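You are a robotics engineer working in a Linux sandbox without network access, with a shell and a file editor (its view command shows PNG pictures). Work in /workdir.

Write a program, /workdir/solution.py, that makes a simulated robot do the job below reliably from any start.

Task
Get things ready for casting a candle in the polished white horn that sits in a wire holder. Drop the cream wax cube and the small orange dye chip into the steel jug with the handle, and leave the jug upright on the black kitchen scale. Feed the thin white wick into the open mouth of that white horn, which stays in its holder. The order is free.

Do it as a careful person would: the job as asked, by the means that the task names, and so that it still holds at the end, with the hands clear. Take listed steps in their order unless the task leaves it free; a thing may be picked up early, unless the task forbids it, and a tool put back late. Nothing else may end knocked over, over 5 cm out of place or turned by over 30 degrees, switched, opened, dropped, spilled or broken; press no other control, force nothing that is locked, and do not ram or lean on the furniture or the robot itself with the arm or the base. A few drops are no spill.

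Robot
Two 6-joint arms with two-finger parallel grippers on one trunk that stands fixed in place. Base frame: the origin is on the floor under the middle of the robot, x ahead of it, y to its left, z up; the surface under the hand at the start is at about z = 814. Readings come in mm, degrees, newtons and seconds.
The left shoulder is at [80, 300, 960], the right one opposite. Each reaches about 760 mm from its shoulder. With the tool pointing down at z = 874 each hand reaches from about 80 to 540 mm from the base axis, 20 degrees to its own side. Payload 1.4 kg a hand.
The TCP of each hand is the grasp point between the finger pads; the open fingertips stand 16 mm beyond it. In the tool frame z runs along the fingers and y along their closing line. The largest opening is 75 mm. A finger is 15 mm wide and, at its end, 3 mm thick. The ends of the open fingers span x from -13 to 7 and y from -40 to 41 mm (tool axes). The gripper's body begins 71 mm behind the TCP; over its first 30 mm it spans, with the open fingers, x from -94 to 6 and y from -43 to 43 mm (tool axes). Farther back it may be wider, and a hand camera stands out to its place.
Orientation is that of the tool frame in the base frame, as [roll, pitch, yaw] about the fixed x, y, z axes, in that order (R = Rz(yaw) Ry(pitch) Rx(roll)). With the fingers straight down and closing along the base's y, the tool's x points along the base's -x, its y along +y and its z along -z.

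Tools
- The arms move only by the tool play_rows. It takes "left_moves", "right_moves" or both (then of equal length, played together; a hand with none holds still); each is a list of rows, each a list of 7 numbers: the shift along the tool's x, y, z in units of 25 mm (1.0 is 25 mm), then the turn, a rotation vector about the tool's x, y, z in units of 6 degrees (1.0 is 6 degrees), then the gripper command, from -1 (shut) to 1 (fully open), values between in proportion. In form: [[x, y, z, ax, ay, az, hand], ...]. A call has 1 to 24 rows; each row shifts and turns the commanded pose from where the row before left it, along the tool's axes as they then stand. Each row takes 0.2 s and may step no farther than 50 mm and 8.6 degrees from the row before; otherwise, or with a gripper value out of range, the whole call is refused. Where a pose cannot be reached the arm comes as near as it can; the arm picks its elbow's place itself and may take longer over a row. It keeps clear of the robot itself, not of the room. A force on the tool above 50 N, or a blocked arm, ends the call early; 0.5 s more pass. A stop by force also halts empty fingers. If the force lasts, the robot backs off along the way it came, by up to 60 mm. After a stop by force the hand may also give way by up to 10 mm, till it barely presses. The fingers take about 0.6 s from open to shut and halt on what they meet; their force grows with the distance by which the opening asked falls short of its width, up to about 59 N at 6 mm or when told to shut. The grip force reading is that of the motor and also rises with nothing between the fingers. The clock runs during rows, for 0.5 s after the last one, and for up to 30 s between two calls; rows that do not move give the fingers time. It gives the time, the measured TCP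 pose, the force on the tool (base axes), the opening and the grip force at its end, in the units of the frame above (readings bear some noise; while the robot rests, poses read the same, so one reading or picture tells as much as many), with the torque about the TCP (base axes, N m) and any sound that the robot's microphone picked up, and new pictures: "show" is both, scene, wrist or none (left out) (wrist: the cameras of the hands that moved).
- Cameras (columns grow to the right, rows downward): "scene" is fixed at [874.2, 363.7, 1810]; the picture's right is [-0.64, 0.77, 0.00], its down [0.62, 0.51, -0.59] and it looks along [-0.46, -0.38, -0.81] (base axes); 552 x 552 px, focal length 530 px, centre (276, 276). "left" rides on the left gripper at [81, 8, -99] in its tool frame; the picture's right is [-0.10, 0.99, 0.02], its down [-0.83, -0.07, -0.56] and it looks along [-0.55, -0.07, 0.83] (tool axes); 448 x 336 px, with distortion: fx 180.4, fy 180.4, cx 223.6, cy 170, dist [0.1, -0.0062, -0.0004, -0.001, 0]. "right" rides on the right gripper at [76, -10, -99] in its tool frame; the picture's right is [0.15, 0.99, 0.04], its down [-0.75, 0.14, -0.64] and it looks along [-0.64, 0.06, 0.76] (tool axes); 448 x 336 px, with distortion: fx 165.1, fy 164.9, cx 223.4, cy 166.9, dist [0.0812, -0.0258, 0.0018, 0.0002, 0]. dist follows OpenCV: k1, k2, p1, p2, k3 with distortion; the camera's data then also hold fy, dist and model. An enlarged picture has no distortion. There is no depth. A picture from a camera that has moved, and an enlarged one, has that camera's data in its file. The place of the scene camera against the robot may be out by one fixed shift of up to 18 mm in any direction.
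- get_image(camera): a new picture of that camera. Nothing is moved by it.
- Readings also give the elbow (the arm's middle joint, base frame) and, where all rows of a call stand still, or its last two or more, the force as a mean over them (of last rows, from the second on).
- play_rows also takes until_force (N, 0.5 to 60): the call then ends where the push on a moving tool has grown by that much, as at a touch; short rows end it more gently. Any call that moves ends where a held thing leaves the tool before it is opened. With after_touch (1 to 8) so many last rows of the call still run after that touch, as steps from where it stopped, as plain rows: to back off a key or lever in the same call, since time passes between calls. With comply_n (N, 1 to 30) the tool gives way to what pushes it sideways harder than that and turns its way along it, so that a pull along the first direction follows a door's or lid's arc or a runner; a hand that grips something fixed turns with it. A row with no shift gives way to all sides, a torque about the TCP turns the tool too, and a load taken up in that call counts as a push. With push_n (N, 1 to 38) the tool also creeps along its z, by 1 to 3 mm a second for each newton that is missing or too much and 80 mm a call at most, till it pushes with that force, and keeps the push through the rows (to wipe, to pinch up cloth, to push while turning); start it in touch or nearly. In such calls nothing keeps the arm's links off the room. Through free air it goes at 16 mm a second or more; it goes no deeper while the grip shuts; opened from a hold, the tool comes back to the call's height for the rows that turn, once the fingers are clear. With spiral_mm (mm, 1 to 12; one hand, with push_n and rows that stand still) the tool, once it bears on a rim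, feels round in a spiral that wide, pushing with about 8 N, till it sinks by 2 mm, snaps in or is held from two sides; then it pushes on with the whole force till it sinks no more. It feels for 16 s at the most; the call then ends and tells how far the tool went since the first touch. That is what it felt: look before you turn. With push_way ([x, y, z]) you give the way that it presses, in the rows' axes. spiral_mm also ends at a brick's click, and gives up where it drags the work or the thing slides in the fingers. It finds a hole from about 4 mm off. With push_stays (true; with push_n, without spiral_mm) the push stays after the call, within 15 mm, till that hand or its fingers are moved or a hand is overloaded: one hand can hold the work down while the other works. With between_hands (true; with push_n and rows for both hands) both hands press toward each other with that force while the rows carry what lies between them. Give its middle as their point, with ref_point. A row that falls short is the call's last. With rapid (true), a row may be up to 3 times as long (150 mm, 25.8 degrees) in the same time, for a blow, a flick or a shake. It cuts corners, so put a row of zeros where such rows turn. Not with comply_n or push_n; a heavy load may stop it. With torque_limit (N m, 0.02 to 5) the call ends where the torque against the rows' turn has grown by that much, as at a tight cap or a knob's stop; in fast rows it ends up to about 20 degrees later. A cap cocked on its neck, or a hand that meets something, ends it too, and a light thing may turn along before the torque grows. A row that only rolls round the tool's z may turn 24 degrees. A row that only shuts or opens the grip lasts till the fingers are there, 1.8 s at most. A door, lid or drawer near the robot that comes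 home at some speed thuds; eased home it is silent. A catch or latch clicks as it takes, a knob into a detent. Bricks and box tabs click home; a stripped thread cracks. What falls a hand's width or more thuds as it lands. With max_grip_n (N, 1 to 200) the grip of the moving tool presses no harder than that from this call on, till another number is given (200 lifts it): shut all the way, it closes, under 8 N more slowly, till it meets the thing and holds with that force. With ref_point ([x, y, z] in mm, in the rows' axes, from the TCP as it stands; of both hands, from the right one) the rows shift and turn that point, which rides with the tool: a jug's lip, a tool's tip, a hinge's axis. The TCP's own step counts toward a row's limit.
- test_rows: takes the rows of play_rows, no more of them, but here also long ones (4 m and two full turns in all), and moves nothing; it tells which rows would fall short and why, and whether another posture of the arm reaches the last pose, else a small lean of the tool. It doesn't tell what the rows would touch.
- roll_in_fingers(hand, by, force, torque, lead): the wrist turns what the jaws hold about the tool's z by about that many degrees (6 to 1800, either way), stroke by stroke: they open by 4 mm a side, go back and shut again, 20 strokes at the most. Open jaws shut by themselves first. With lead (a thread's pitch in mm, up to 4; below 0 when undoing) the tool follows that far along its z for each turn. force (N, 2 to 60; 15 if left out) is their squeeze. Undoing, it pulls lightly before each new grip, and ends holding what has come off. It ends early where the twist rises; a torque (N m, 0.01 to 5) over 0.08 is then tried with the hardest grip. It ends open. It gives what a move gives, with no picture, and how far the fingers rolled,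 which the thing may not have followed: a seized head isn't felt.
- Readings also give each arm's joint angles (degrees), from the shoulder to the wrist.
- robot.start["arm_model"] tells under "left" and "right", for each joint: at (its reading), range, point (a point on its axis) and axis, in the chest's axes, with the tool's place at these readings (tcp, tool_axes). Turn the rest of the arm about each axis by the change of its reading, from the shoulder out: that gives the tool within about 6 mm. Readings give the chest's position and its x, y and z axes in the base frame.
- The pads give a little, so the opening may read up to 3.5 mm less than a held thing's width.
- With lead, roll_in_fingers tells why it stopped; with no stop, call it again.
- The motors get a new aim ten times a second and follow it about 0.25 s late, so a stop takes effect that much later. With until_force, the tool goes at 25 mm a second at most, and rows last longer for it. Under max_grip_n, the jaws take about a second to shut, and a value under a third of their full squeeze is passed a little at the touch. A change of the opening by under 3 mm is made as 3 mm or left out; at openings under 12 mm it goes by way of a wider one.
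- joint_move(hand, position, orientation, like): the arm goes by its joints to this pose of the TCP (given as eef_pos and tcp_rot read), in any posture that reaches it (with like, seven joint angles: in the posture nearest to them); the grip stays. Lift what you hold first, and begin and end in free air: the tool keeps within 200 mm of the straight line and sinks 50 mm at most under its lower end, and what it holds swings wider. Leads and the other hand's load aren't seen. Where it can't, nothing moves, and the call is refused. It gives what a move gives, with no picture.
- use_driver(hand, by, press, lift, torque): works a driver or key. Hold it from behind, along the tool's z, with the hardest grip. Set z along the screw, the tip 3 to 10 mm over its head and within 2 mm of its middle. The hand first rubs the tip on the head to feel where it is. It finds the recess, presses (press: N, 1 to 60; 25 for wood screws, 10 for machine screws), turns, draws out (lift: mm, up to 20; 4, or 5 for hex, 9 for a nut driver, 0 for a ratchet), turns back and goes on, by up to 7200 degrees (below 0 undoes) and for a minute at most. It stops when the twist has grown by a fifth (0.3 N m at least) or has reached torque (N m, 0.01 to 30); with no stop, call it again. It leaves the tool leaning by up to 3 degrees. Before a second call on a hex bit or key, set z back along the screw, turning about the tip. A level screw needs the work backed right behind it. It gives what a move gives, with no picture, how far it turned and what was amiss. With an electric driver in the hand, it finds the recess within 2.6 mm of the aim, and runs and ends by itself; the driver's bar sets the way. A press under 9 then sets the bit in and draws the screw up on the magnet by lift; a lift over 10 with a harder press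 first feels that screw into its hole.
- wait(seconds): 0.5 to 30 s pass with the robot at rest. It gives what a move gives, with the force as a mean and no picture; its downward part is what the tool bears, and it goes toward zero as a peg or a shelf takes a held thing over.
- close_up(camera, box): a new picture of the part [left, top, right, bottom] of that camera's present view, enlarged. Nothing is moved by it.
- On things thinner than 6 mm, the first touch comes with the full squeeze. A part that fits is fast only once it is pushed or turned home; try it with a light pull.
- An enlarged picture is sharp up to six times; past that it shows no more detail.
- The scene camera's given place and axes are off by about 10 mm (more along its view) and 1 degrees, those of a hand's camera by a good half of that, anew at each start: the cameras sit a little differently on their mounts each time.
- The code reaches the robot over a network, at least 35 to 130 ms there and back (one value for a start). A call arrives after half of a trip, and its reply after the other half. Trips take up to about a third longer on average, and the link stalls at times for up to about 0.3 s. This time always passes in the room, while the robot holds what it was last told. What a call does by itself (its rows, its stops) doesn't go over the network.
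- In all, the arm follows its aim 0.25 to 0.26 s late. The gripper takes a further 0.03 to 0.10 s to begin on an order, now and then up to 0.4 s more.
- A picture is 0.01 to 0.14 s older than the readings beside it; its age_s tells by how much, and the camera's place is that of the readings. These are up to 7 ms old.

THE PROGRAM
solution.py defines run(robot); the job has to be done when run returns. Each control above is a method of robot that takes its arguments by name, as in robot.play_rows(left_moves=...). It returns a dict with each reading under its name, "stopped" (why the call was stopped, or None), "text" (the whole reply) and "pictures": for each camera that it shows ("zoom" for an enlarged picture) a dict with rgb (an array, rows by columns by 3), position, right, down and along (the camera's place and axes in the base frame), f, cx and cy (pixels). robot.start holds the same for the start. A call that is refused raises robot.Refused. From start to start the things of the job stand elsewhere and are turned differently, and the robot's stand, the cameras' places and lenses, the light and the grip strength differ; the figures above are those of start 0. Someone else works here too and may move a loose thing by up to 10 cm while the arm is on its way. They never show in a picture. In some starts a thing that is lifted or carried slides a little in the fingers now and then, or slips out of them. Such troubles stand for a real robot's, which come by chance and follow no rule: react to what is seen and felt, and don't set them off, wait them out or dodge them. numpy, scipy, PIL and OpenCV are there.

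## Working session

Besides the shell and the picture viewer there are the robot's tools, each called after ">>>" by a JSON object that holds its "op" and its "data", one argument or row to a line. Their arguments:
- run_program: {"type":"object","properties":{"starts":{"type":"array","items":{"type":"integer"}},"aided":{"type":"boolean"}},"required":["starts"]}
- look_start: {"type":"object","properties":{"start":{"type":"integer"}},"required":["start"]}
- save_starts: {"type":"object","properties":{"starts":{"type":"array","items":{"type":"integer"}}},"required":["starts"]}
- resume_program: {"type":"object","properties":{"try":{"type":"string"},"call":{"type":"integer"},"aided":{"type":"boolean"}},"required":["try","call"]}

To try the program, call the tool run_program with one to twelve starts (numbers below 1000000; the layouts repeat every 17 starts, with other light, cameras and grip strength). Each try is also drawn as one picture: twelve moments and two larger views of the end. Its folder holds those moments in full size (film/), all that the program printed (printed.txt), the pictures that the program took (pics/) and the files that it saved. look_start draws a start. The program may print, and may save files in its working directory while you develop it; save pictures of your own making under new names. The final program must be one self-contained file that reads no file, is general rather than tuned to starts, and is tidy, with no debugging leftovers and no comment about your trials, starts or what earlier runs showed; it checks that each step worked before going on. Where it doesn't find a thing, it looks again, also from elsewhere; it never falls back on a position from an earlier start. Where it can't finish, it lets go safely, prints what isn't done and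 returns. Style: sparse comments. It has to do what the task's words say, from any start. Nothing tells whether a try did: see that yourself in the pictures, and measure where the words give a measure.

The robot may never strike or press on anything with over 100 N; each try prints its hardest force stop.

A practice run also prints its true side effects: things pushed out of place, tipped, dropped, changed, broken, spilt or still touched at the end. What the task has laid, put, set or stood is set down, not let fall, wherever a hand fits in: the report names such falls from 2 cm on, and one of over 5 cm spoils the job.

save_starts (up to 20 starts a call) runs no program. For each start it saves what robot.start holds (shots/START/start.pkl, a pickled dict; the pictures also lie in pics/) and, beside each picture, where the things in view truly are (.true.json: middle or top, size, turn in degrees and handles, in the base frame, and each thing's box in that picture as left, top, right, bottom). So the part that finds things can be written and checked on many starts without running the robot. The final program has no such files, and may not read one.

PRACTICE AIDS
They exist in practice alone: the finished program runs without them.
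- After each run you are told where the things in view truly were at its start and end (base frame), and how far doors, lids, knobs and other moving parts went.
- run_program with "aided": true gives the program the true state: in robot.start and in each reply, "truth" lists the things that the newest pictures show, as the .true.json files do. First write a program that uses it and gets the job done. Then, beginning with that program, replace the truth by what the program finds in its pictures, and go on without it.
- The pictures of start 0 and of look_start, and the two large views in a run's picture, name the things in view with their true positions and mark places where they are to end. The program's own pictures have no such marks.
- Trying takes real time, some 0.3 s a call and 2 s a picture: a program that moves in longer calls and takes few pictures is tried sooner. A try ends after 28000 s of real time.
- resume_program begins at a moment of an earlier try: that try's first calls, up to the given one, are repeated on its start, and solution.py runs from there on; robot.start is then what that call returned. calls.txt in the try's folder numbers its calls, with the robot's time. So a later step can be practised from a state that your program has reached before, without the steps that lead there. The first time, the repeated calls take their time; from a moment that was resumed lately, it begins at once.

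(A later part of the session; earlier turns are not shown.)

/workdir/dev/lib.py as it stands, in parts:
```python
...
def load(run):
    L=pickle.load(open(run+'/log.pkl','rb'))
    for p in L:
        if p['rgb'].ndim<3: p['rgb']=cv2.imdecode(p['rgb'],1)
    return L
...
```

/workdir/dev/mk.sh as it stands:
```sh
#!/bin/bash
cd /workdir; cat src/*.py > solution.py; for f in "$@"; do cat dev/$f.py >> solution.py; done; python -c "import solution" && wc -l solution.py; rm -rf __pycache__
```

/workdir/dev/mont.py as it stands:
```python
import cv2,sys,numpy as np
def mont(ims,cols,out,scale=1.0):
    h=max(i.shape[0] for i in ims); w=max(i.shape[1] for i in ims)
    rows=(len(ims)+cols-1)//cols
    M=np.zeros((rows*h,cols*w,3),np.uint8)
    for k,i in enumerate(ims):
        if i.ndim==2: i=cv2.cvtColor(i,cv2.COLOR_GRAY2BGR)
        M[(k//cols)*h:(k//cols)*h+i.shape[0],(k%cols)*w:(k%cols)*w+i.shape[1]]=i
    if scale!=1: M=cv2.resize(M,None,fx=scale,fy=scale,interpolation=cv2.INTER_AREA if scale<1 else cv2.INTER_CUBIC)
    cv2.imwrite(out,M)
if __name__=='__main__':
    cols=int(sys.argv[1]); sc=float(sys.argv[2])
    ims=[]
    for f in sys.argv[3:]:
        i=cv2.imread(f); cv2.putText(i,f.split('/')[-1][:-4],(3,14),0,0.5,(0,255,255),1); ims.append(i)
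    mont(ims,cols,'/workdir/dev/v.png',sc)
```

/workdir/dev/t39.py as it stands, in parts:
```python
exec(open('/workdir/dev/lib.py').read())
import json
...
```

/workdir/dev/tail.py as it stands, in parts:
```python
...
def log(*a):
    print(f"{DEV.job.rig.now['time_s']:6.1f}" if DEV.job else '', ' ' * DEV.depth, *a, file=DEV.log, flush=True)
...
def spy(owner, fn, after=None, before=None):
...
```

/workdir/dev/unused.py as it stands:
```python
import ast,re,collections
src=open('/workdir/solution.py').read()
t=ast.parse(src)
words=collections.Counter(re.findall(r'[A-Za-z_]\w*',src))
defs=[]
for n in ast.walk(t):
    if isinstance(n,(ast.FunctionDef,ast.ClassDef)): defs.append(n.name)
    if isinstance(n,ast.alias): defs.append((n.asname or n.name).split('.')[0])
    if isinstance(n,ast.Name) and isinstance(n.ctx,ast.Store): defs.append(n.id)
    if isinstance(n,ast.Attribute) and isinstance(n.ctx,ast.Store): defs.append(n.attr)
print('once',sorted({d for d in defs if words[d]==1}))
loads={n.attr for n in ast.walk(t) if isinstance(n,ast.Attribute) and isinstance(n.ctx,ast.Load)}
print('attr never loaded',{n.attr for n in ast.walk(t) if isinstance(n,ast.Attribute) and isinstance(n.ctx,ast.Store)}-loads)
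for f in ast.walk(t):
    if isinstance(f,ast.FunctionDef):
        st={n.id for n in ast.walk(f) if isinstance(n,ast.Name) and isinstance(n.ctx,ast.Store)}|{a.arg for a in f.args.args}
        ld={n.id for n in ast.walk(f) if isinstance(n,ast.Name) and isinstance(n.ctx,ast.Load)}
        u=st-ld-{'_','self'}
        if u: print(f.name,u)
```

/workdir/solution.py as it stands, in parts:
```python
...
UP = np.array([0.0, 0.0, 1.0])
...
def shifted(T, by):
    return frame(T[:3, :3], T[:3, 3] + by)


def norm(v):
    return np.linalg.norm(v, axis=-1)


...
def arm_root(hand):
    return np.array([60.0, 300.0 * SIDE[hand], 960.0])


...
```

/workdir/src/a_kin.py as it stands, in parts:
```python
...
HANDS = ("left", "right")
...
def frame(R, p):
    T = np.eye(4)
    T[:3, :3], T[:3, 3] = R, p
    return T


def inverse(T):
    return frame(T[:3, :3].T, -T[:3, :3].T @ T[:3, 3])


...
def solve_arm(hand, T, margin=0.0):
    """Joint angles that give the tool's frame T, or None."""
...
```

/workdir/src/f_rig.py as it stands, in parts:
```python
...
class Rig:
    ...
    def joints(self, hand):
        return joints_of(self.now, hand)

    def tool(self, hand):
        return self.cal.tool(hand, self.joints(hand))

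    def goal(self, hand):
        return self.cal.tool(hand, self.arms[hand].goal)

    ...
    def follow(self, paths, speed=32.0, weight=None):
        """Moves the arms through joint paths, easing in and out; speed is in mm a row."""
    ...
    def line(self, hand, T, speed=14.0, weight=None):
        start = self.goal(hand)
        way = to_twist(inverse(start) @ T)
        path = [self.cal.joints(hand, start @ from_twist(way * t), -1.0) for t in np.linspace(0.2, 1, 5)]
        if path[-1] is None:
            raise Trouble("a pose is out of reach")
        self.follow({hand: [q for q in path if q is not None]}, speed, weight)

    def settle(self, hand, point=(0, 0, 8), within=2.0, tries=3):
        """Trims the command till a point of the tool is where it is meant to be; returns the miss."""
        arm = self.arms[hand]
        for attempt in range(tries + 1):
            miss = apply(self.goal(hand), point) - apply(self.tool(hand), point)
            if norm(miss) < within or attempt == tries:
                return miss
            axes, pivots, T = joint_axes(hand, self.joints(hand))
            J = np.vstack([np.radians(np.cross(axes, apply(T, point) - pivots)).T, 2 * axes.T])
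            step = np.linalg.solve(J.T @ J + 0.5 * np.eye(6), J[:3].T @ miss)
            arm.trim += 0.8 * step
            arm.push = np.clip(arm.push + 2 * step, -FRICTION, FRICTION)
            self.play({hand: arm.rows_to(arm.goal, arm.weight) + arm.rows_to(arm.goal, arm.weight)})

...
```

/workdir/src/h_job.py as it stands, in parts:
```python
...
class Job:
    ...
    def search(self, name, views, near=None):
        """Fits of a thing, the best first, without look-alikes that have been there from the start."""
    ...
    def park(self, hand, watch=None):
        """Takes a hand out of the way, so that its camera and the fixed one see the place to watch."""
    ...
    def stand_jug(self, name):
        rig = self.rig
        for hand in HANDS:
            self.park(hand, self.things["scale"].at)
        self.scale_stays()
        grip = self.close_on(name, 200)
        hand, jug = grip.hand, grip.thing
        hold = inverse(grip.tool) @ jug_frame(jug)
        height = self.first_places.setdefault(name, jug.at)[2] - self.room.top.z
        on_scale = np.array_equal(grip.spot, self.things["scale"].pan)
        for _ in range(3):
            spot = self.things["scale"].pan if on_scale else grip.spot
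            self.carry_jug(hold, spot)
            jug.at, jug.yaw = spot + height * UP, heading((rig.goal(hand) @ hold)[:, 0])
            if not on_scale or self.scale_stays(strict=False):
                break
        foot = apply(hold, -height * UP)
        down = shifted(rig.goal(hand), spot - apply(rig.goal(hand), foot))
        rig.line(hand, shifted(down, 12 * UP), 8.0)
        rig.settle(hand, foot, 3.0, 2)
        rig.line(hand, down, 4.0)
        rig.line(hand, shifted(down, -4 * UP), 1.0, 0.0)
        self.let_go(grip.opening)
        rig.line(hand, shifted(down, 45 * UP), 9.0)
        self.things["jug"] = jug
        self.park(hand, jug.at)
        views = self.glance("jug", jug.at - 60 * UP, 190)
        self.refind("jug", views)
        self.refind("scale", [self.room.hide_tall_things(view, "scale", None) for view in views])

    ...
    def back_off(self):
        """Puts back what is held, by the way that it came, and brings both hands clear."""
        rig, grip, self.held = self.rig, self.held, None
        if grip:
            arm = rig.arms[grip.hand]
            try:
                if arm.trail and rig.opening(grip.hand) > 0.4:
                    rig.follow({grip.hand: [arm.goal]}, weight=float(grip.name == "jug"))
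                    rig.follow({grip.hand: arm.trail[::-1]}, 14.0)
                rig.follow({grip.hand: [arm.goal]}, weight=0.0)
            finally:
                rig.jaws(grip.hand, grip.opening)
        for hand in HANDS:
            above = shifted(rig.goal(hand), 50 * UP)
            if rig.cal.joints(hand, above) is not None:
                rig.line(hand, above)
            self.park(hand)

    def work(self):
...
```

View /workdir/runs/025_start96996/film.png

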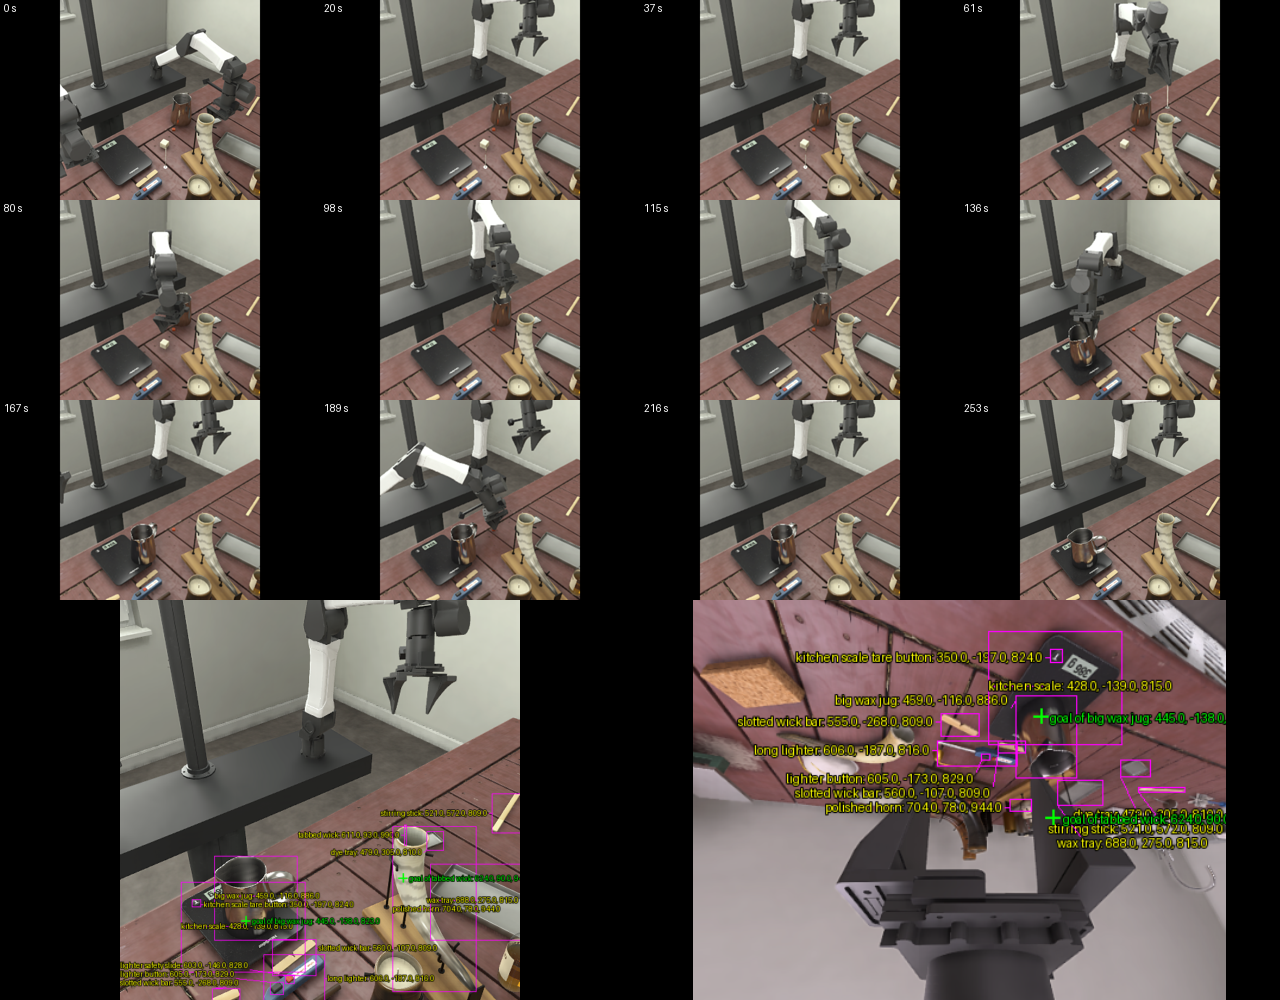

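```bash
cd /workdir && cat > /tmp/e.py <<'E'
import sys
sys.path.insert(0,'/workdir/dev'); from ed import *
ed('src/f_rig.py','''    def settle(self, hand,''','''    def rise(self, hand, mm, speed=14.0):
        """Lifts a hand straight up or, at the end of its reach, from the shoulder."""
        above = shifted(self.goal(hand), mm * UP)
        if self.cal.joints(hand, above, 2.0) is None:
            lever = norm((above[:3, 3] - arm_root(hand))[:2])
            self.follow({hand: [self.arms[hand].goal - [0, np.degrees(mm / lever), 0, 0, 0, 0]]}, speed)
        else:
            self.line(hand, above, speed)

    def settle(self, hand,''')
ed('src/h_job.py','''        rig.line(hand, shifted(down, 45 * UP), 9.0)
        self.things["jug"] = jug
''','''        self.things["jug"] = jug
        rig.rise(hand, 55, 9.0)
''','''            above = shifted(rig.goal(hand), 50 * UP)
            if rig.cal.joints(hand, above) is not None:
                rig.line(hand, above)
            self.park(hand)
''','''            rig.rise(hand, 55)
            self.park(hand)
''')
E
python /tmp/e.py && dev/mk.sh && wc -l solution.py && awk 'length>120' solution.py && python dev/unused.py; ls runs/025_start441012/film; cat src/e_room.py
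```

```text
1980 solution.py
1980 solution.py
once ['__call__']
attr never loaded set()
00_0s.png
01_20s.png
02_41s.png
03_67s.png
04_85s.png
05_109s.png
06_128s.png
07_163s.png
08_191s.png
09_230s.png
10_279s.png
11_323s.png


# ---------------------------------------------------------------- what is in the way

def middle_value(layers, seen):
    ranked = np.where(seen[..., None], layers, 9.0)
    ranked.sort(0)
    return np.take_along_axis(ranked, (np.maximum(seen.sum(0) - 1, 0) // 2)[None, ..., None], 0)[0]


def light_and_tint(colour):
    light = colour.mean(-1)
    return abs(light), norm(colour - light[..., None])


def bare_table(views, top, flat):
    """For each stance, a map of the top: 1 where something hides it, 2 where it shows."""
    def colours(view):
        return blur(view.against_wood(), max(view.f / (900 if view.camera == "scene" else 330), 0.3))

    stances, parts = zip(*plane_layers(views, colours, top.grid, top.z).items())
    layers, seen = parts = [np.array(part) for part in zip(*parts)]
    seen &= top.depth(top.grid.xy) > 0
    for limit in (0.5, 0.3):
        usual = middle_value(layers, seen)
        for layer, sight in zip(layers, seen):
            near = np.float32(sight & (norm(layer - usual) < limit))
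            cast = cv2.blur((layer - usual) * near[..., None], (51, 51))
            layer -= cast / (cv2.blur(near, (51, 51)) + 0.02)[..., None]
    usual = middle_value(layers, seen)
    same = seen & [np.hypot(light / 0.2, tint / 0.1) < 1 for light, tint in (light_and_tint(c - usual) for c in layers)]
    light, tint = light_and_tint(usual)
    same &= flat | (cv2.morphologyEx(np.uint8((light < 0.45) & (tint < 0.2)), cv2.MORPH_CLOSE, disc(2)) > 0)
    return dict(zip(stances, np.uint8(seen) + (same & (same.sum(0) > 1))))


def relief(views, grid, top, scale):
    """Heights of what stands on the table: the space through which no camera sees the bare top."""
    flat = box_distance(top.grid.points(scale.at[2]), scale.at, scale.yaw, SCALE_SIZE) < 0 if scale else False
    maps, heights = bare_table(views, top, flat), np.arange(0.0, 260, grid.step)
    filled = [np.zeros(grid.shape)]
    for height in heights[1:]:
        points, votes, shows = grid.points(top.z + height), 0, 0
        for stance, sight in maps.items():
            eye, weight = stance.T[:3, 3], 2 if stance.camera == "scene" else 1
            if eye[2] > top.z + height + 20:
                behind = eye + (points - eye) * (eye[2] - top.z) / (eye[2] - top.z - height)
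                code = sample(sight, top.grid.cell(behind), cv2.INTER_NEAREST)
                votes, shows = votes + weight * (code > 0), shows + weight * (code > 1)
        solid = np.uint8((votes >= 3) & (shows <= 0.26 * votes) & (top.depth(grid.xy) > 0))
        solid = cv2.dilate(cv2.morphologyEx(solid, cv2.MORPH_OPEN, disc(1)), disc(1))
        filled.append(np.where(solid, 1.0, -0.6))
    return heights[np.cumsum(filled, 0).argmax(0)]


def depth_within(space):
    """For a stack of level masks, how many cells it is from each cell to the nearest one outside."""
    flat = np.minimum([cv2.distanceTransform(np.uint8(layer), cv2.DIST_L2, 0) for layer in space], 999) ** 2
    rise = np.arange(len(space), dtype=np.float32)[:, None, None]
    return np.sqrt(np.dstack([(flat + (rise - z) ** 2).min(0) for z in rise]))


def jug_balls():
    foot = np.c_[41 * level(np.arange(0.0, 360, 24)) + (8 - JUG_HEIGHT) * UP, np.full(15, 8.0)]
    return np.vstack([foot, [[0, 0, -20, 44], [0, 0, -50, 46], [0, 0, -76, 49]], np.c_[JUG_HANDLE, np.full(6, 11.0)]])


def wick_balls(foot, tip):
    return np.c_[np.linspace(foot, tip, 9), np.r_[7.0, np.full(8, 2.0)]]


def thing_distance(name, thing, points):
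    if name in BITS:
        return box_distance(points, thing.at, thing.yaw, thing.size)
    if name == "scale":
        return box_distance(points, thing.at - SCALE_SIZE[2] / 2 * UP, thing.yaw, SCALE_SIZE)
    if name == "wick":
        return rod_distance(points, np.array([thing.at, thing.tip])) - 4
    if name == "jug":
        p = apply(inverse(jug_frame(thing)), points)
        wall = norm(p[..., :2]) - thing.radius + np.clip(p[..., 2], -100, 0) / 10
        return np.min([np.hypot(wall, np.maximum(p[..., 2], 0)) - 1, norm(p + [43, 0, 4]) - 6,
                       rod_distance(p, JUG_HANDLE) - 8], 0)
    out, above = norm((points - thing.at)[..., :2]), points[..., 2] - thing.at[2]
    return np.minimum(np.hypot(out - thing.radius, np.maximum(above, 0)) - 2,
                      np.hypot(np.maximum(out - 42, 0), np.maximum(above + 42, 0)))


class Room:
    """The things of the job, each by its shape, and everything else as a field of distances."""

    def __init__(self):
        self.top, self.field, self.things = None, None, {}
        self.grid = Grid(WORK_LOW, WORK_HIGH, 5.0)

    def chart(self, views):
        heights = relief(views, self.grid, self.top, self.things.get("scale"))
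        for name, thing in self.things.items():
            out = norm(self.grid.xy - thing.at[:2])
            if name == "horn":
                heights = np.minimum(heights, np.where(out < 62, 25, np.where(out < 130, HORN_HEIGHT - 40, 999)))
            elif name == "jug":
                heights[(out < 78) | (thing_distance(name, thing, self.grid.points(thing.at[2] - 30)) < 22)] = 0
            else:
                heights[thing_distance(name, thing, self.grid.points(self.top.z + 3)) < 14] = 0
        free = np.arange(0, 300, self.grid.step)[:, None, None] >= heights
        self.field = (depth_within(free) - depth_within(~free)) * self.grid.step

    def distance(self, points, without=()):
        cells = (points - np.r_[self.grid.low, self.top.z]) / self.grid.step
        within = np.clip(cells, 0, np.array(self.field.shape) - 1)
        least = ndimage.map_coordinates(self.field, np.moveaxis(within, -1, 0), order=1)
        least += norm(cells - within) * self.grid.step
        for name, thing in self.things.items():
            if name not in without:
                least = np.minimum(least, thing_distance(name, thing, points))
        return least

    @contextmanager
    def jug_imagined(self, spot, yaw):
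        jug = self.things["jug"]
        self.things["jug"] = Thing(at=spot + JUG_HEIGHT * UP, yaw=yaw, radius=jug.radius, axis=UP)
        yield
        self.things["jug"] = jug

    def hide_tall_things(self, view, name, point):
        """Blanks out the jug and the horn where they stand between a camera and a point."""
        ring = level(np.arange(0.0, 360, 30))
        for other, upper, lower, height in (("jug", 39, 48, JUG_HEIGHT), ("horn", 26, 18, 80)):
            thing = self.things.get(other)
            if thing and other != name and (point is None or norm(thing.at - view.eye) < norm(point - view.eye)):
                view.hide(apply(inverse(view.T), thing.at + np.vstack([upper * ring, lower * ring - height * UP])), 0)
        return view
```

View /workdir/runs/025_start441012/film.png

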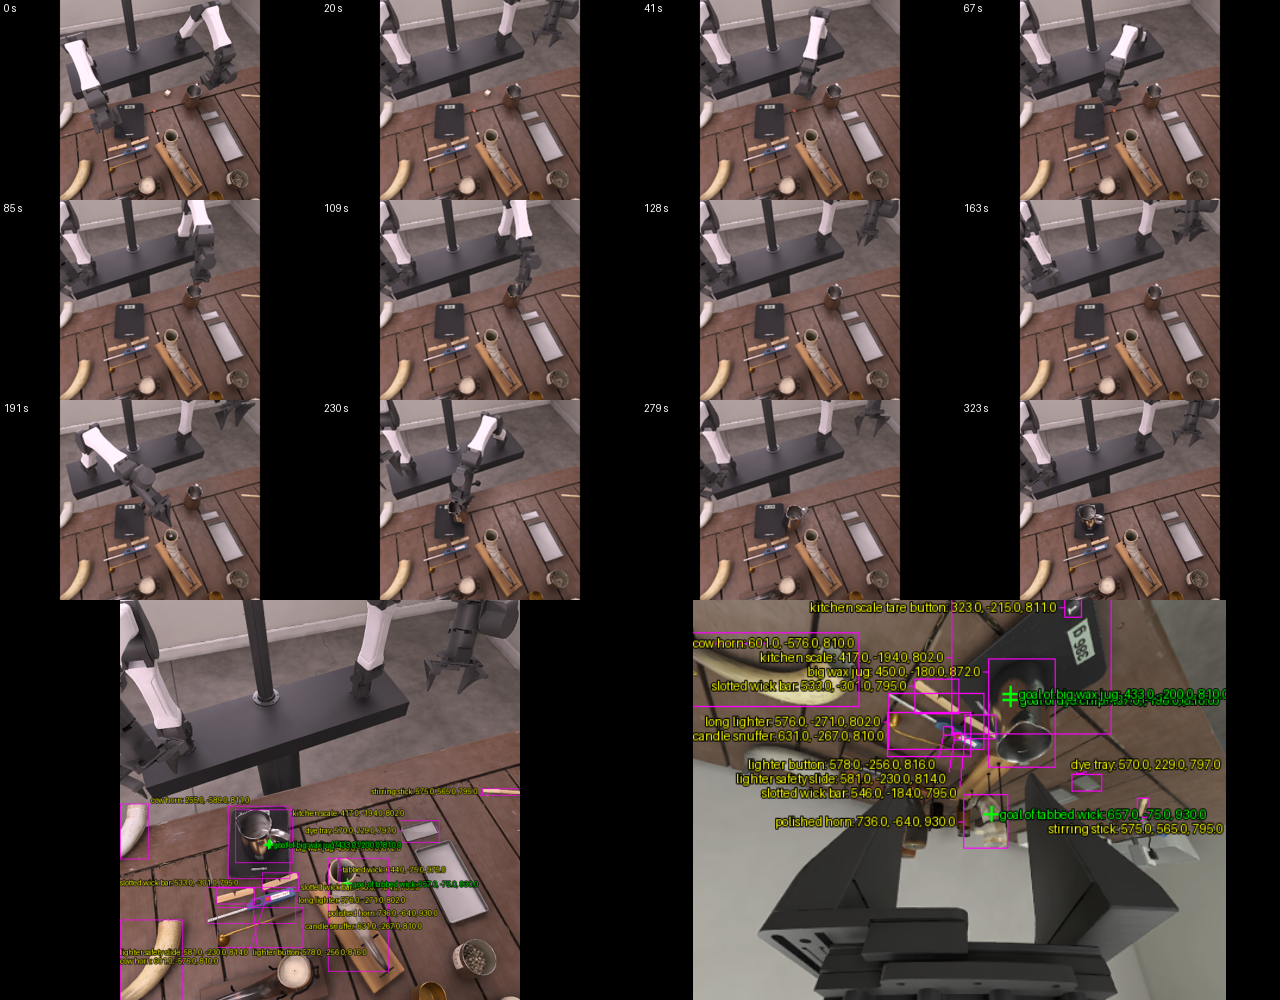

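>>> {"op": "save_starts", "data": {
  "starts": [9114]
}}

```text
shots/9114: start.pkl, pics/000_scene.true.json, pics/000_right.true.json, pics/000_left.true.json
```

```bash
cd /workdir && cat > dev/t39.py <<'E'
# joint angles behind each hand picture of a clean run, lined up with calls.txt
exec(open('/workdir/dev/lib.py').read())
import json
run=sys.argv[1]; lo,hi=int(sys.argv[2]),int(sys.argv[3])
def T_of(f):
    j=json.load(open(f)); return frame(np.array([j['right'],j['down'],j['along']]).T,np.array(j['position']))
n=int(run.split('start')[-1])
st=pickle.load(open(f'/workdir/shots/{n}/start.pkl','rb'))
mount={}
for h in HANDS:
    T=frame(Rotation.from_euler('xyz',st[h+'_tcp_rot'],degrees=True).as_matrix(),np.array(st[h+'_eef_pos']))
    mount[h]=inverse(T)@T_of(f'{run}/pics/000_{h}.json')
pics=iter([f for f in sorted(glob.glob(f'{run}/pics/*.json')) if '/000_' not in f])
for l in open(run+'/calls.txt'):
    k=int(l.split()[0]); s=l.strip()
    if 'play_rows' not in l:
        f=next(pics); C=T_of(f); s+=' '+os.path.basename(f)[:3]
        if C[2,3]>1500: s+=' scene'
        else:
          for h in HANDS:
            T=C@inverse(mount[h]); q=solve_arm(h,T,-5)
            if q is not None: s+=f' | {h} {np.round(T[:3,3])} {np.round(q,1)}'
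    if lo<=k<hi: print(s)
E
grep -n get_image runs/024_start9114/calls.txt | cut -d' ' -f1 | tr '\n' ' '
```

```text
3:3 6:6 11:11 14:14 19:19 22:22 27:27 28:28 31:31 32:32 34:34 133:133 136:136 141:141 144:144 149:149 152:152 157:157 158:158 161:161 162:162 164:164 
```

```bash
cd /workdir && python dev/t39.py runs/024_start9114 100 134;  python dev/t39.py runs/024_start9114 164 240; cat runs/024_start9114/printed.txt
```

```text
100 117.3 s close_up 117 | left [392. 185. 978.] [-19.3   9.9  93.9  58.1   0.1   2.5]
101 117.4 s close_up 118 | right [ 355. -352. 1162.] [-21.9  -2.6  68.5  84.7 -31.7 -43.5]
102 118.8 s play_rows
103 120.5 s play_rows
104 121.7 s play_rows
105 123.7 s play_rows
106 123.7 s close_up 124 scene
107 123.8 s close_up 125 | left [391. 186. 975.] [-19.2   9.8  94.6  57.5   0.1   2.5]
108 123.9 s close_up 126 | right [ 355. -352. 1162.] [-21.9  -2.6  68.5  84.7 -31.7 -43.5]
109 127.7 s play_rows
110 129.0 s play_rows
111 130.8 s play_rows
112 130.9 s close_up 131 scene
113 131.0 s close_up 132 | left [ 354.  353. 1101.] [13.9  2.4 73.6 86.  16.4 41.3]
114 131.0 s close_up 133 | right [ 355. -351. 1099.] [-13.7   3.1  73.4  86.1 -16.6 -40.9]
115 136.8 s play_rows
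116 136.9 s close_up 135 scene
117 137.0 s close_up 136 | left [ 354.  353. 1101.] [13.9  2.4 73.6 85.9 16.4 41.3]
118 137.0 s close_up 137 | right [433. 172. 987.] [ 50.7  50.1  39.6  47.4  -9.3 -22.9]
119 139.2 s play_rows
120 140.8 s play_rows
121 141.7 s play_rows
122 141.8 s close_up 142 scene
123 141.9 s close_up 143 | left [ 354.  353. 1101.] [13.9  2.4 73.6 85.9 16.4 41.3]
124 142.0 s close_up 144 | right [430. 173. 951.] [ 50.8  49.5  48.2  41.  -10.9 -25. ]
125 144.0 s play_rows
126 144.9 s play_rows
127 145.9 s play_rows
128 146.9 s play_rows
129 148.6 s play_rows
130 153.6 s play_rows
131 154.8 s play_rows
132 158.4 s play_rows
133 158.4 s get_image 155 | left [ 388.  324. 1164.] [ 8.6  5.2 57.6 84.9 14.6 22.3]
164 172.9 s get_image 187 scene
165 184.8 s play_rows
166 186.4 s play_rows
167 186.5 s close_up 191 scene
168 186.6 s close_up 192 | left [ 355.  354. 1101.] [13.9  2.8 73.1 86.1 16.2 41.3]
169 186.7 s close_up 193 | right [ 355. -351. 1119.] [-11.4   2.3  69.5  85.3  -6.8 -15. ]
170 192.8 s play_rows
171 192.9 s close_up 195 scene
172 193.0 s close_up 196 | left [ 355.  354. 1101.] [13.9  2.8 73.1 86.1 16.2 41.3]
173 193.0 s close_up 197 | right [433. 176. 986.] [ 50.8  51.3  37.5  48.1  -9.6 -23.1]
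174 195.0 s play_rows
175 196.6 s play_rows
176 197.6 s play_rows
177 197.6 s close_up 202 scene
178 197.7 s close_up 203 | left [ 355.  354. 1101.] [13.9  2.8 73.1 86.1 16.2 41.3]
179 197.8 s close_up 204 | left [425. 172. 938.] [ -29.8   19.7   93.7   66.6  -37.3 -120.5] | right [430. 172. 954.] [ 51.1  48.5  49.5  39.9  -8.8 -22.1]
180 199.8 s play_rows
181 201.0 s play_rows
182 202.2 s play_rows
183 204.4 s play_rows
184 207.8 s play_rows
185 210.9 s play_rows
186 212.9 s play_rows
187 213.0 s close_up 213 scene
188 213.1 s close_up 214 | left [ 355.  354. 1101.] [13.9  2.8 73.1 86.1 16.2 41.3]
189 213.1 s close_up 215 | right [ 441. -247.  957.] [ 10.9  -2.8 121.1  18.2   4.9  -8.2]
190 214.8 s play_rows
191 215.8 s play_rows
192 216.7 s play_rows
193 218.5 s play_rows
194 220.4 s play_rows
195 221.6 s play_rows
196 223.8 s play_rows
197 226.6 s play_rows
198 227.9 s play_rows
199 228.0 s close_up 226 scene
200 228.1 s close_up 227 | left [ 355.  354. 1101.] [13.9  2.8 73.1 86.1 16.2 41.3]
201 228.1 s close_up 228 | right [ 356. -351. 1117.] [-8.9  2.1 70.4 84.4  4.4 10.2]
202 231.3 s play_rows
Looking again: the fingers met something by the jug
Done.
```

View /workdir/runs/024_start9114/film.png

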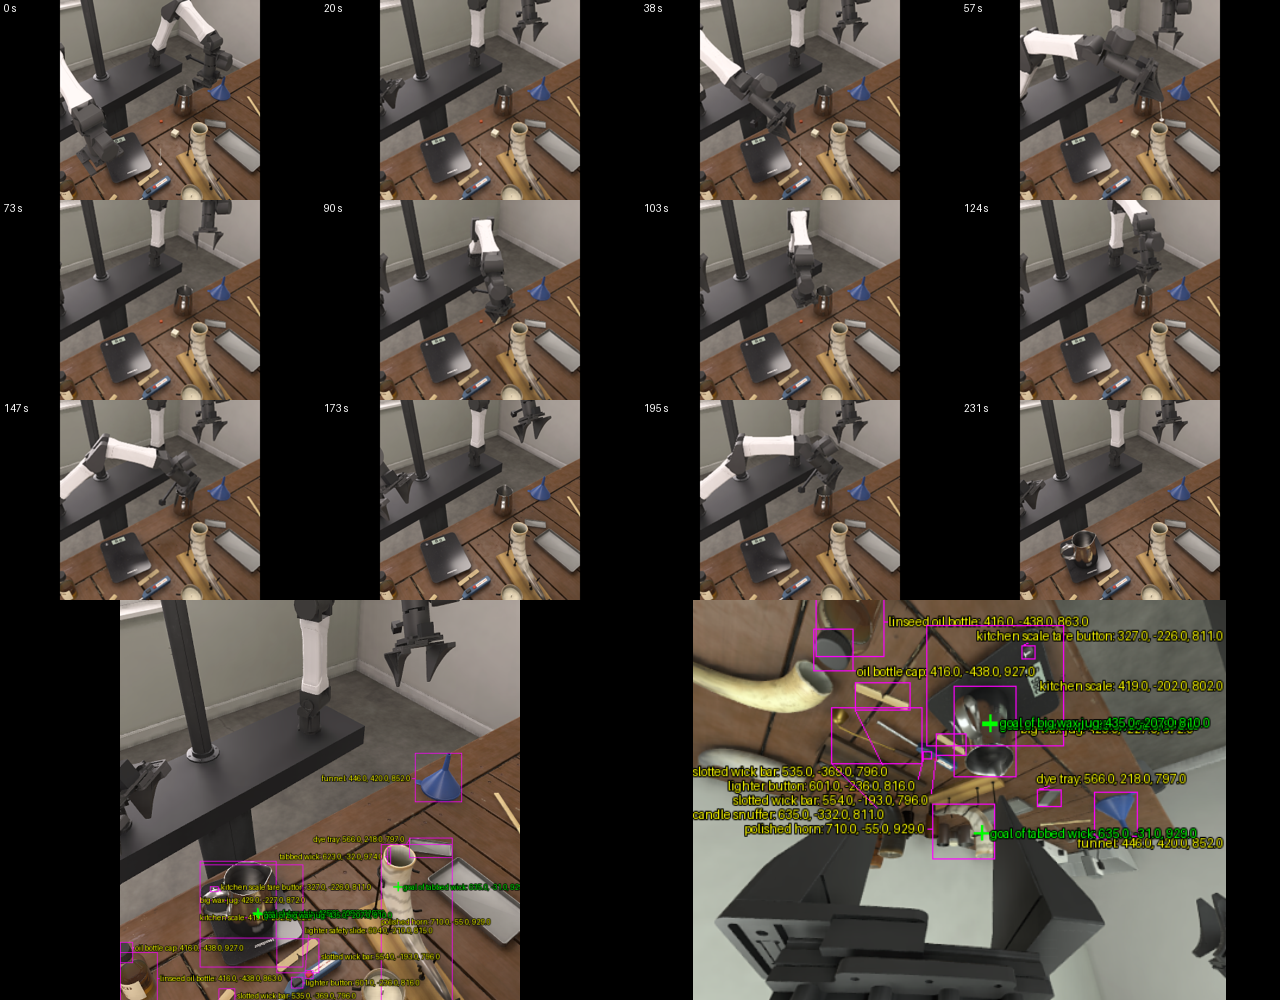

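```bash
cd /workdir && python -c "
import cv2,glob,numpy as np
f=glob.glob('runs/024_start9114/film/*147s.png')[0]; im=cv2.imread(f); print(im.shape)
h,w=im.shape[:2]; s=w/200
def crop(im):
    c=im[int(55*s):int(125*s),int(90*s):int(160*s)]; return cv2.resize(c,(500,500),interpolation=cv2.INTER_CUBIC)
a=cv2.resize(cv2.imread('runs/024_start9114/pics/144_zoom.png')[::-1,::-1],(500,372)); b=cv2.resize(cv2.imread('runs/024_start9114/pics/204_zoom.png')[::-1,::-1],(500,372))
cv2.imwrite('dev/v.png',np.vstack([np.hstack([crop(im),crop(cv2.imread(glob.glob('runs/024_start9114/film/*173s.png')[0]))]),np.hstack([a,b])]))"
```

```text
(400, 640, 3)
```

View /workdir/dev/v.png

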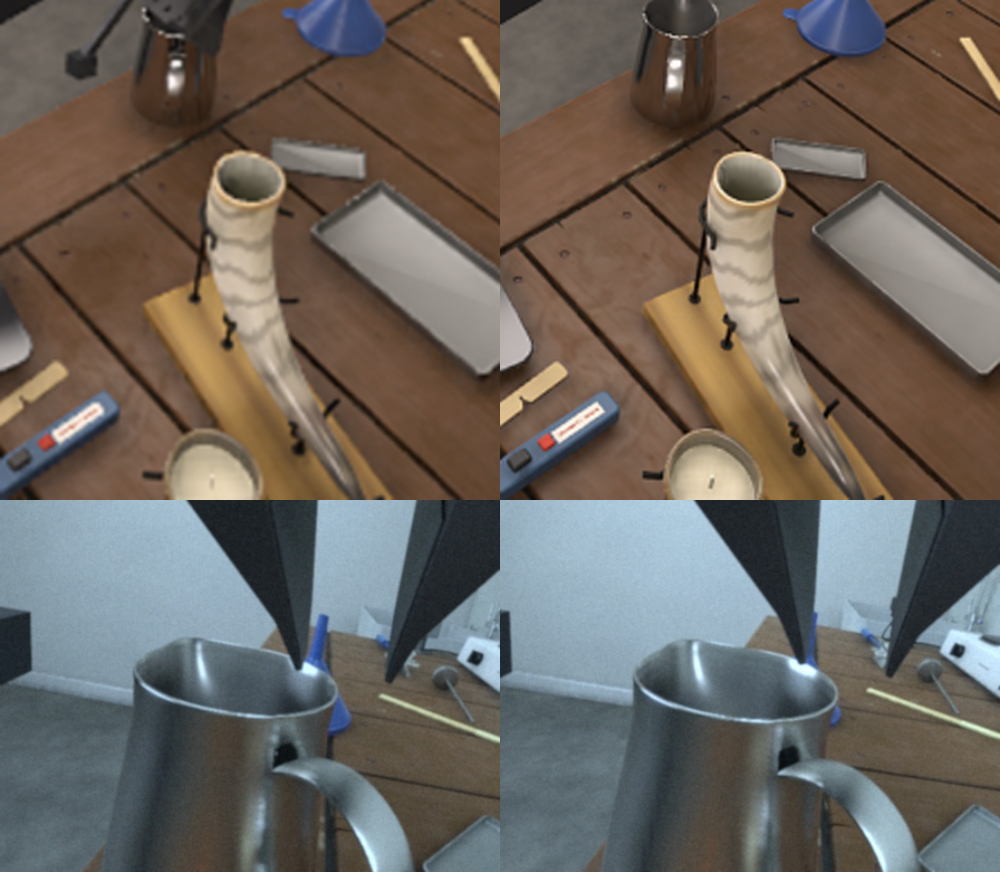

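```bash
cd /workdir && cat dev/tail.py; grep -n -i settle runs/026_start9114/log.txt | head -30; sed -n 1,5p runs/026_start9114/log.txt
```

```text
# ======== dev logging
import pickle, time, traceback, functools
np.set_printoptions(precision=1, suppress=True, linewidth=220)
DEV = Thing(log=None, T={}, pics=[], tag='start', job=None, depth=0, hook=None)
TN = {"wax cube": "wax cube", "dye chip": "dye chip", "wick": "tabbed wick", "jug": "big wax jug", "horn": "polished horn", "scale": "kitchen scale"}
def log(*a):
    print(f"{DEV.job.rig.now['time_s']:6.1f}" if DEV.job else '', ' ' * DEV.depth, *a, file=DEV.log, flush=True)
def true_at(name):
    t = DEV.T.get(TN[name])
    if not t: return None
    c = np.array(t['centre'])
    if name in ('jug', 'horn'):
        c = c - level(t['yaw']) * (t['size'][0] - t['size'][1]) / 2; c[2] = t['foot_top_z'][1]
    if name == 'scale': c[2] = t['foot_top_z'][1]
    return c
def err(name, t):
    if not t: return 'None'
    c = true_at(name); at = (t.at + t.tip) / 2 if name == 'wick' else t.at
    y = ''
    if c is not None and name in (*BITS, 'jug'): y = f" dyaw {wrap(t.yaw - DEV.T[TN[name]]['yaw'], 90 if name in BITS else 360):.0f}"
    return f"{t.at} fit {t.fit:.2f}" + ('' if c is None else f' err {at - c}{y}') + (f' size {t.size}' if name in BITS else '')
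def opt(o):
    if not o: return 'NONE'
    R = o.poses[0]; tilt = np.degrees(np.arccos(-R[2, 2])); yaw = heading(R[:3, 1]) - 90
    return f"{o.hand} at {R[:3,3]} t{tilt:.0f} off{wrap(yaw-heading(R[:3,3]-arm_root(o.hand))):.0f} o{o.opening:.0f} room{o.room:.0f} cost{o.cost:.0f}"
class Spy:
    def __init__(s, robot):
        s.r = robot; s.start = robot.start; s.Refused = robot.Refused; s.now = robot.start; s.n = 0
        s.keep(robot.start, None, None)
    def keep(s, r, cam, box):
        for t in r.get('truth') or []:
            if t['name'] != 'polished horn' or t['name'] not in DEV.T or norm(np.subtract(t['centre'], DEV.T[t['name']]['centre'])) < 110: DEV.T[t['name']] = t
        for c, p in (r.get('pictures') or {}).items():
            p = dict(p); p.update(cam=cam or c, box=box, tag=DEV.tag, truth=dict(DEV.T), call=s.n, now={k: v for k, v in s.now.items() if k not in ('pictures', 'truth')})
            p['rgb'] = cv2.imencode('.png', np.ascontiguousarray(p['rgb'], np.uint8))[1]
            DEV.pics.append(p)
    def get_image(s, camera): s.n += 1; r = s.r.get_image(camera=camera); s.keep(r, camera, None); return r
    def close_up(s, camera, box): s.n += 1; r = s.r.close_up(camera=camera, box=box); s.keep(r, camera, box); return r
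    def wait(s, **k): s.n += 1; s.now = s.r.wait(**k); return s.now
    def play_rows(s, **k):
        s.n += 1; s.now = r = s.r.play_rows(**k)
        extra = [l for l in r['text'].split('\n') if not l.startswith(('left_', 'right_', 'chest', 'time_s', 'left joints', 'right joints'))]
        if extra: log('!! call', s.n, extra)
        return r
def spy(owner, fn, after=None, before=None):
    f = owner[fn] if isinstance(owner, dict) else getattr(owner, fn)
    @functools.wraps(f)
    def g(*a, **k):
        if before: before(*a, **k)
        DEV.depth += 1
        try: r = f(*a, **k)
        finally: DEV.depth -= 1
        if after: after(r, *a, **k)
        return r
    if isinstance(owner, dict): owner[fn] = g
    else: setattr(owner, fn, g)
def tag(t): DEV.tag = t; log('==', t, 'call', DEV.job.rig.robot.n, 'pic', len(DEV.pics))
def cams(views): return ''.join(v.camera[0] for v in views) if len(views) < 9 else len(views)
for _f in ('drop_in', 'feed_wick', 'stand_jug'): spy(Job, _f, before=lambda s, n: tag(n))
spy(Job, 'sweep', before=lambda s, *a: tag('survey'))
spy(Job, 'back_off', before=lambda s: (tag('back'), log(traceback.format_exc(limit=-2)[-400:] if sys.exc_info()[0] else '')))
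spy(Job, 'choose', lambda r, s, n, *a: log('choose', n, opt(r)))
spy(Job, 'travel', lambda r, s, h, q, *a, **k: abs(q - perch(h, *PARKED)).max() > .1 and log('travel', h, s.rig.tool(h)[:3, 3], 'lag', s.rig.tool(h)[:3, 3] - s.rig.goal(h)[:3, 3], 'open', s.rig.opening(h)))
spy(Calibration, 'solve', lambda r, s: log('solve', round(r), 'table', round(s.table, 1), DEV.T.get('wax cube', {}).get('foot_top_z'), 'L', s.x[13:19], 'R', s.x[28:34]))
spy(globals(), 'candidates', lambda r, n, v, *a, **k: log('cands', n, cams(v), ' | '.join(err(n, t) for t in sorted(r, key=lambda t: -t.fit)[:2])))
spy(globals(), 'refit', lambda r, n, v, *a, **k: log('refit', n, cams(v), 'pic', len(DEV.pics), err(n, r)))
def _held(r, v, tool, grip, end):
    t = DEV.T.get('tabbed wick'); c = apply(tool, r.end + 51 * unit(r.grip - r.end)); c0 = apply(tool, end + 51 * unit(grip - end))
    log('held wick', cams(v), 'pic', len(DEV.pics), f'fit {r.fit:.2f}', 'dgrip', r.grip - grip, 'dend', r.end - end, *(('err', c - t['centre'], 'nominal', c0 - t['centre']) if t else ()))
spy(globals(), 'fit_held_wick', _held)
spy(Rig, 'settle', lambda r, s, h, *a, **k: log('settle', r, 'F', s.now[h + '_ft_force'], 'open', s.opening(h)))
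spy(Rig, 'jaws', lambda r, s, h, mm, **k: log('jaws', round(mm), '->', r, s.now[h + '_finger_force'], 'call', s.robot.n))
spy(Planner, 'carry', lambda r, *a: log('carry', opt(r)))
for _f in ('feed', 'drop'): spy(Planner, _f, lambda r, *a, _f=_f: DEV.job.held and log(_f, opt(r)))
spy(Planner, 'route', lambda r, s, h, q, o, load=None: (lambda c: c.min() < 14 and log('TIGHT route', len(r), c.min().round(), c.argmin()))(s.clearance(h, r, o, s.rig.arms[OTHER[h]].goal, (), load)))
spy(Job, '__init__', lambda r, s, robot: setattr(DEV, 'job', s))
import sys
_run = run
def run(robot):
    DEV.log = open('log.txt', 'w'); t0 = time.process_time()
    try: _run(Spy(robot))
    except Exception: log(traceback.format_exc()); print('CRASH', traceback.format_exc()[-300:])
    finally:
        log('cpu', round(time.process_time() - t0), 'pics', len(DEV.pics)); pickle.dump(DEV.pics, open('log.pkl', 'wb'))
18:  41.8   settle [0.7 0.6 0.2] F [-0.6, 0.4, 2.7] open 40.0
20:  43.8   settle [-0.1  1.5 -0.1] F [-4.4, -1.2, 1.1] open 40.0
29:  60.0   settle [1.1 0.2 1.8] F [-0.5, 0.3, -2.2] open 1.2
30:  61.8   settle [-0.4 -0.   1.5] F [5.5, 3.2, 1.9] open 1.2
31:  64.1   settle [ 0.5 -0.2 -2.9] F [0.2, 0.0, 2.0] open 1.2
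49:  81.6   settle [ 0.4  0.7 -1.2] F [1.1, -0.4, 1.1] open 46.9
51:  83.8   settle [0.4 1.  0.4] F [-0.6, 1.2, 2.1] open 46.9
59:  95.5   settle [ 1.4 -0.1  1.2] F [0.6, -1.1, 1.5] open 27.6
74: 107.5   settle [-0.5 -0.7 -0.1] F [0.7, 0.0, 2.0] open 38.6
76: 109.3   settle [ 0.1 -0.2 -0.2] F [0.5, 0.3, 2.5] open 38.6
84: 120.6   settle [-0.5 -0.8  1.5] F [-0.7, -0.7, 1.0] open 18.2
106: 141.7   settle [ 0.8 -0.7 -2.9] F [-0.7, -1.8, -0.9] open 31.7
108: 145.0   settle [-0.2  1.1  1.3] F [-1.3, -0.4, -2.1] open 31.7
111: 149.5   settle [-1.9  1.8  0.1] F [-5.7, -6.7, -6.9] open 6.0
112: 152.8   settle [-1.5  1.7  1.2] F [3.4, 4.2, -3.3] open 6.0
113: 156.1   settle [-0.8  1.5  0.6] F [3.9, 2.6, -3.0] open 6.0
114: 158.1   settle [-0.8  3.  -0.3] F [3.4, 0.5, -0.9] open 6.0
117: 161.9   settle [ 1.7 -0.3  1.7] F [-3.9, -1.5, -5.3] open 6.0
   3.2  == survey call 1 pic 3
  20.3  solve 324 table 793.3 [794.0, 818.0] L [ 0.3  0.2 -0.2 -3.9  0.3 -1.3] R [-0.8  0.2 -0.3  1.4 -2.9  2.3]
  20.3  cands jug 28 [394.5 178.9 916.7] fit 0.63 err [ 2.1 -3.4 -0.3] dyaw 1 | [ 661.  -666.8  926.9] fit 0.23 err [ 268.5 -849.1    9.9] dyaw -99
  20.3  cands horn 28 [ 634.7  -32.  1015.7] fit 0.42 err [ 2.7 -2.3 -3.3] | [ 678.5  425.  1012.4] fit 0.07 err [ 46.5 454.7  -6.6]
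  20.3  cands scale 28 [ 418.1 -201.4  810.3] fit 0.58 err [-0.9  0.6  0.3] | [470.  452.2 810.3] fit 0.04 err [ 51.  654.2   0.3]
```

```bash
cd /workdir && python - <<'E'
s=open('dev/tail.py').read()
s=s.replace("spy(Rig, 'jaws',","""def _step(r, s, rows, **k):
    if sys._getframe(2).f_code.co_name == 'settle':
        h = list(rows)[0]; log('  step', s.goal(h)[:3, 3] - s.tool(h)[:3, 3], 'dq', np.round(100 * (s.arms[h].goal - s.joints(h))), 'lead', np.round(100 * (s.arms[h].push + s.arms[h].trim)))
spy(Rig, 'play', _step)
spy(Rig, 'settle', before=lambda s, h, *a, **k: log('  first', s.goal(h)[:3, 3] - s.tool(h)[:3, 3], 'dq', np.round(100 * (s.arms[h].goal - s.joints(h))), 'lead', np.round(100 * (s.arms[h].push + s.arms[h].trim)), 'q', s.arms[h].goal.round()))
spy(Rig, 'rise', lambda r, s, h, *a: log('risen', h, s.tool(h)[:3, 3], s.joints(h)), lambda s, h, *a: log('rise ', h, s.tool(h)[:3, 3], s.joints(h)))
spy(Rig, 'jaws',""",1)
open('dev/tail.py','w').write(s)
E
dev/mk.sh tail; cat runs/0[12]*/log.txt | grep settle | python -c "
import sys,re,numpy as np
v=np.array([np.linalg.norm([float(x) for x in re.search(r'\[(.*?)\]',l).group(1).split()]) for l in sys.stdin]); print(len(v),np.percentile(v,[50,90,99,100]))"
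```

```text
2072 solution.py
1022 [ 1.60312195  3.15149585  5.88283423 16.34044063]
```

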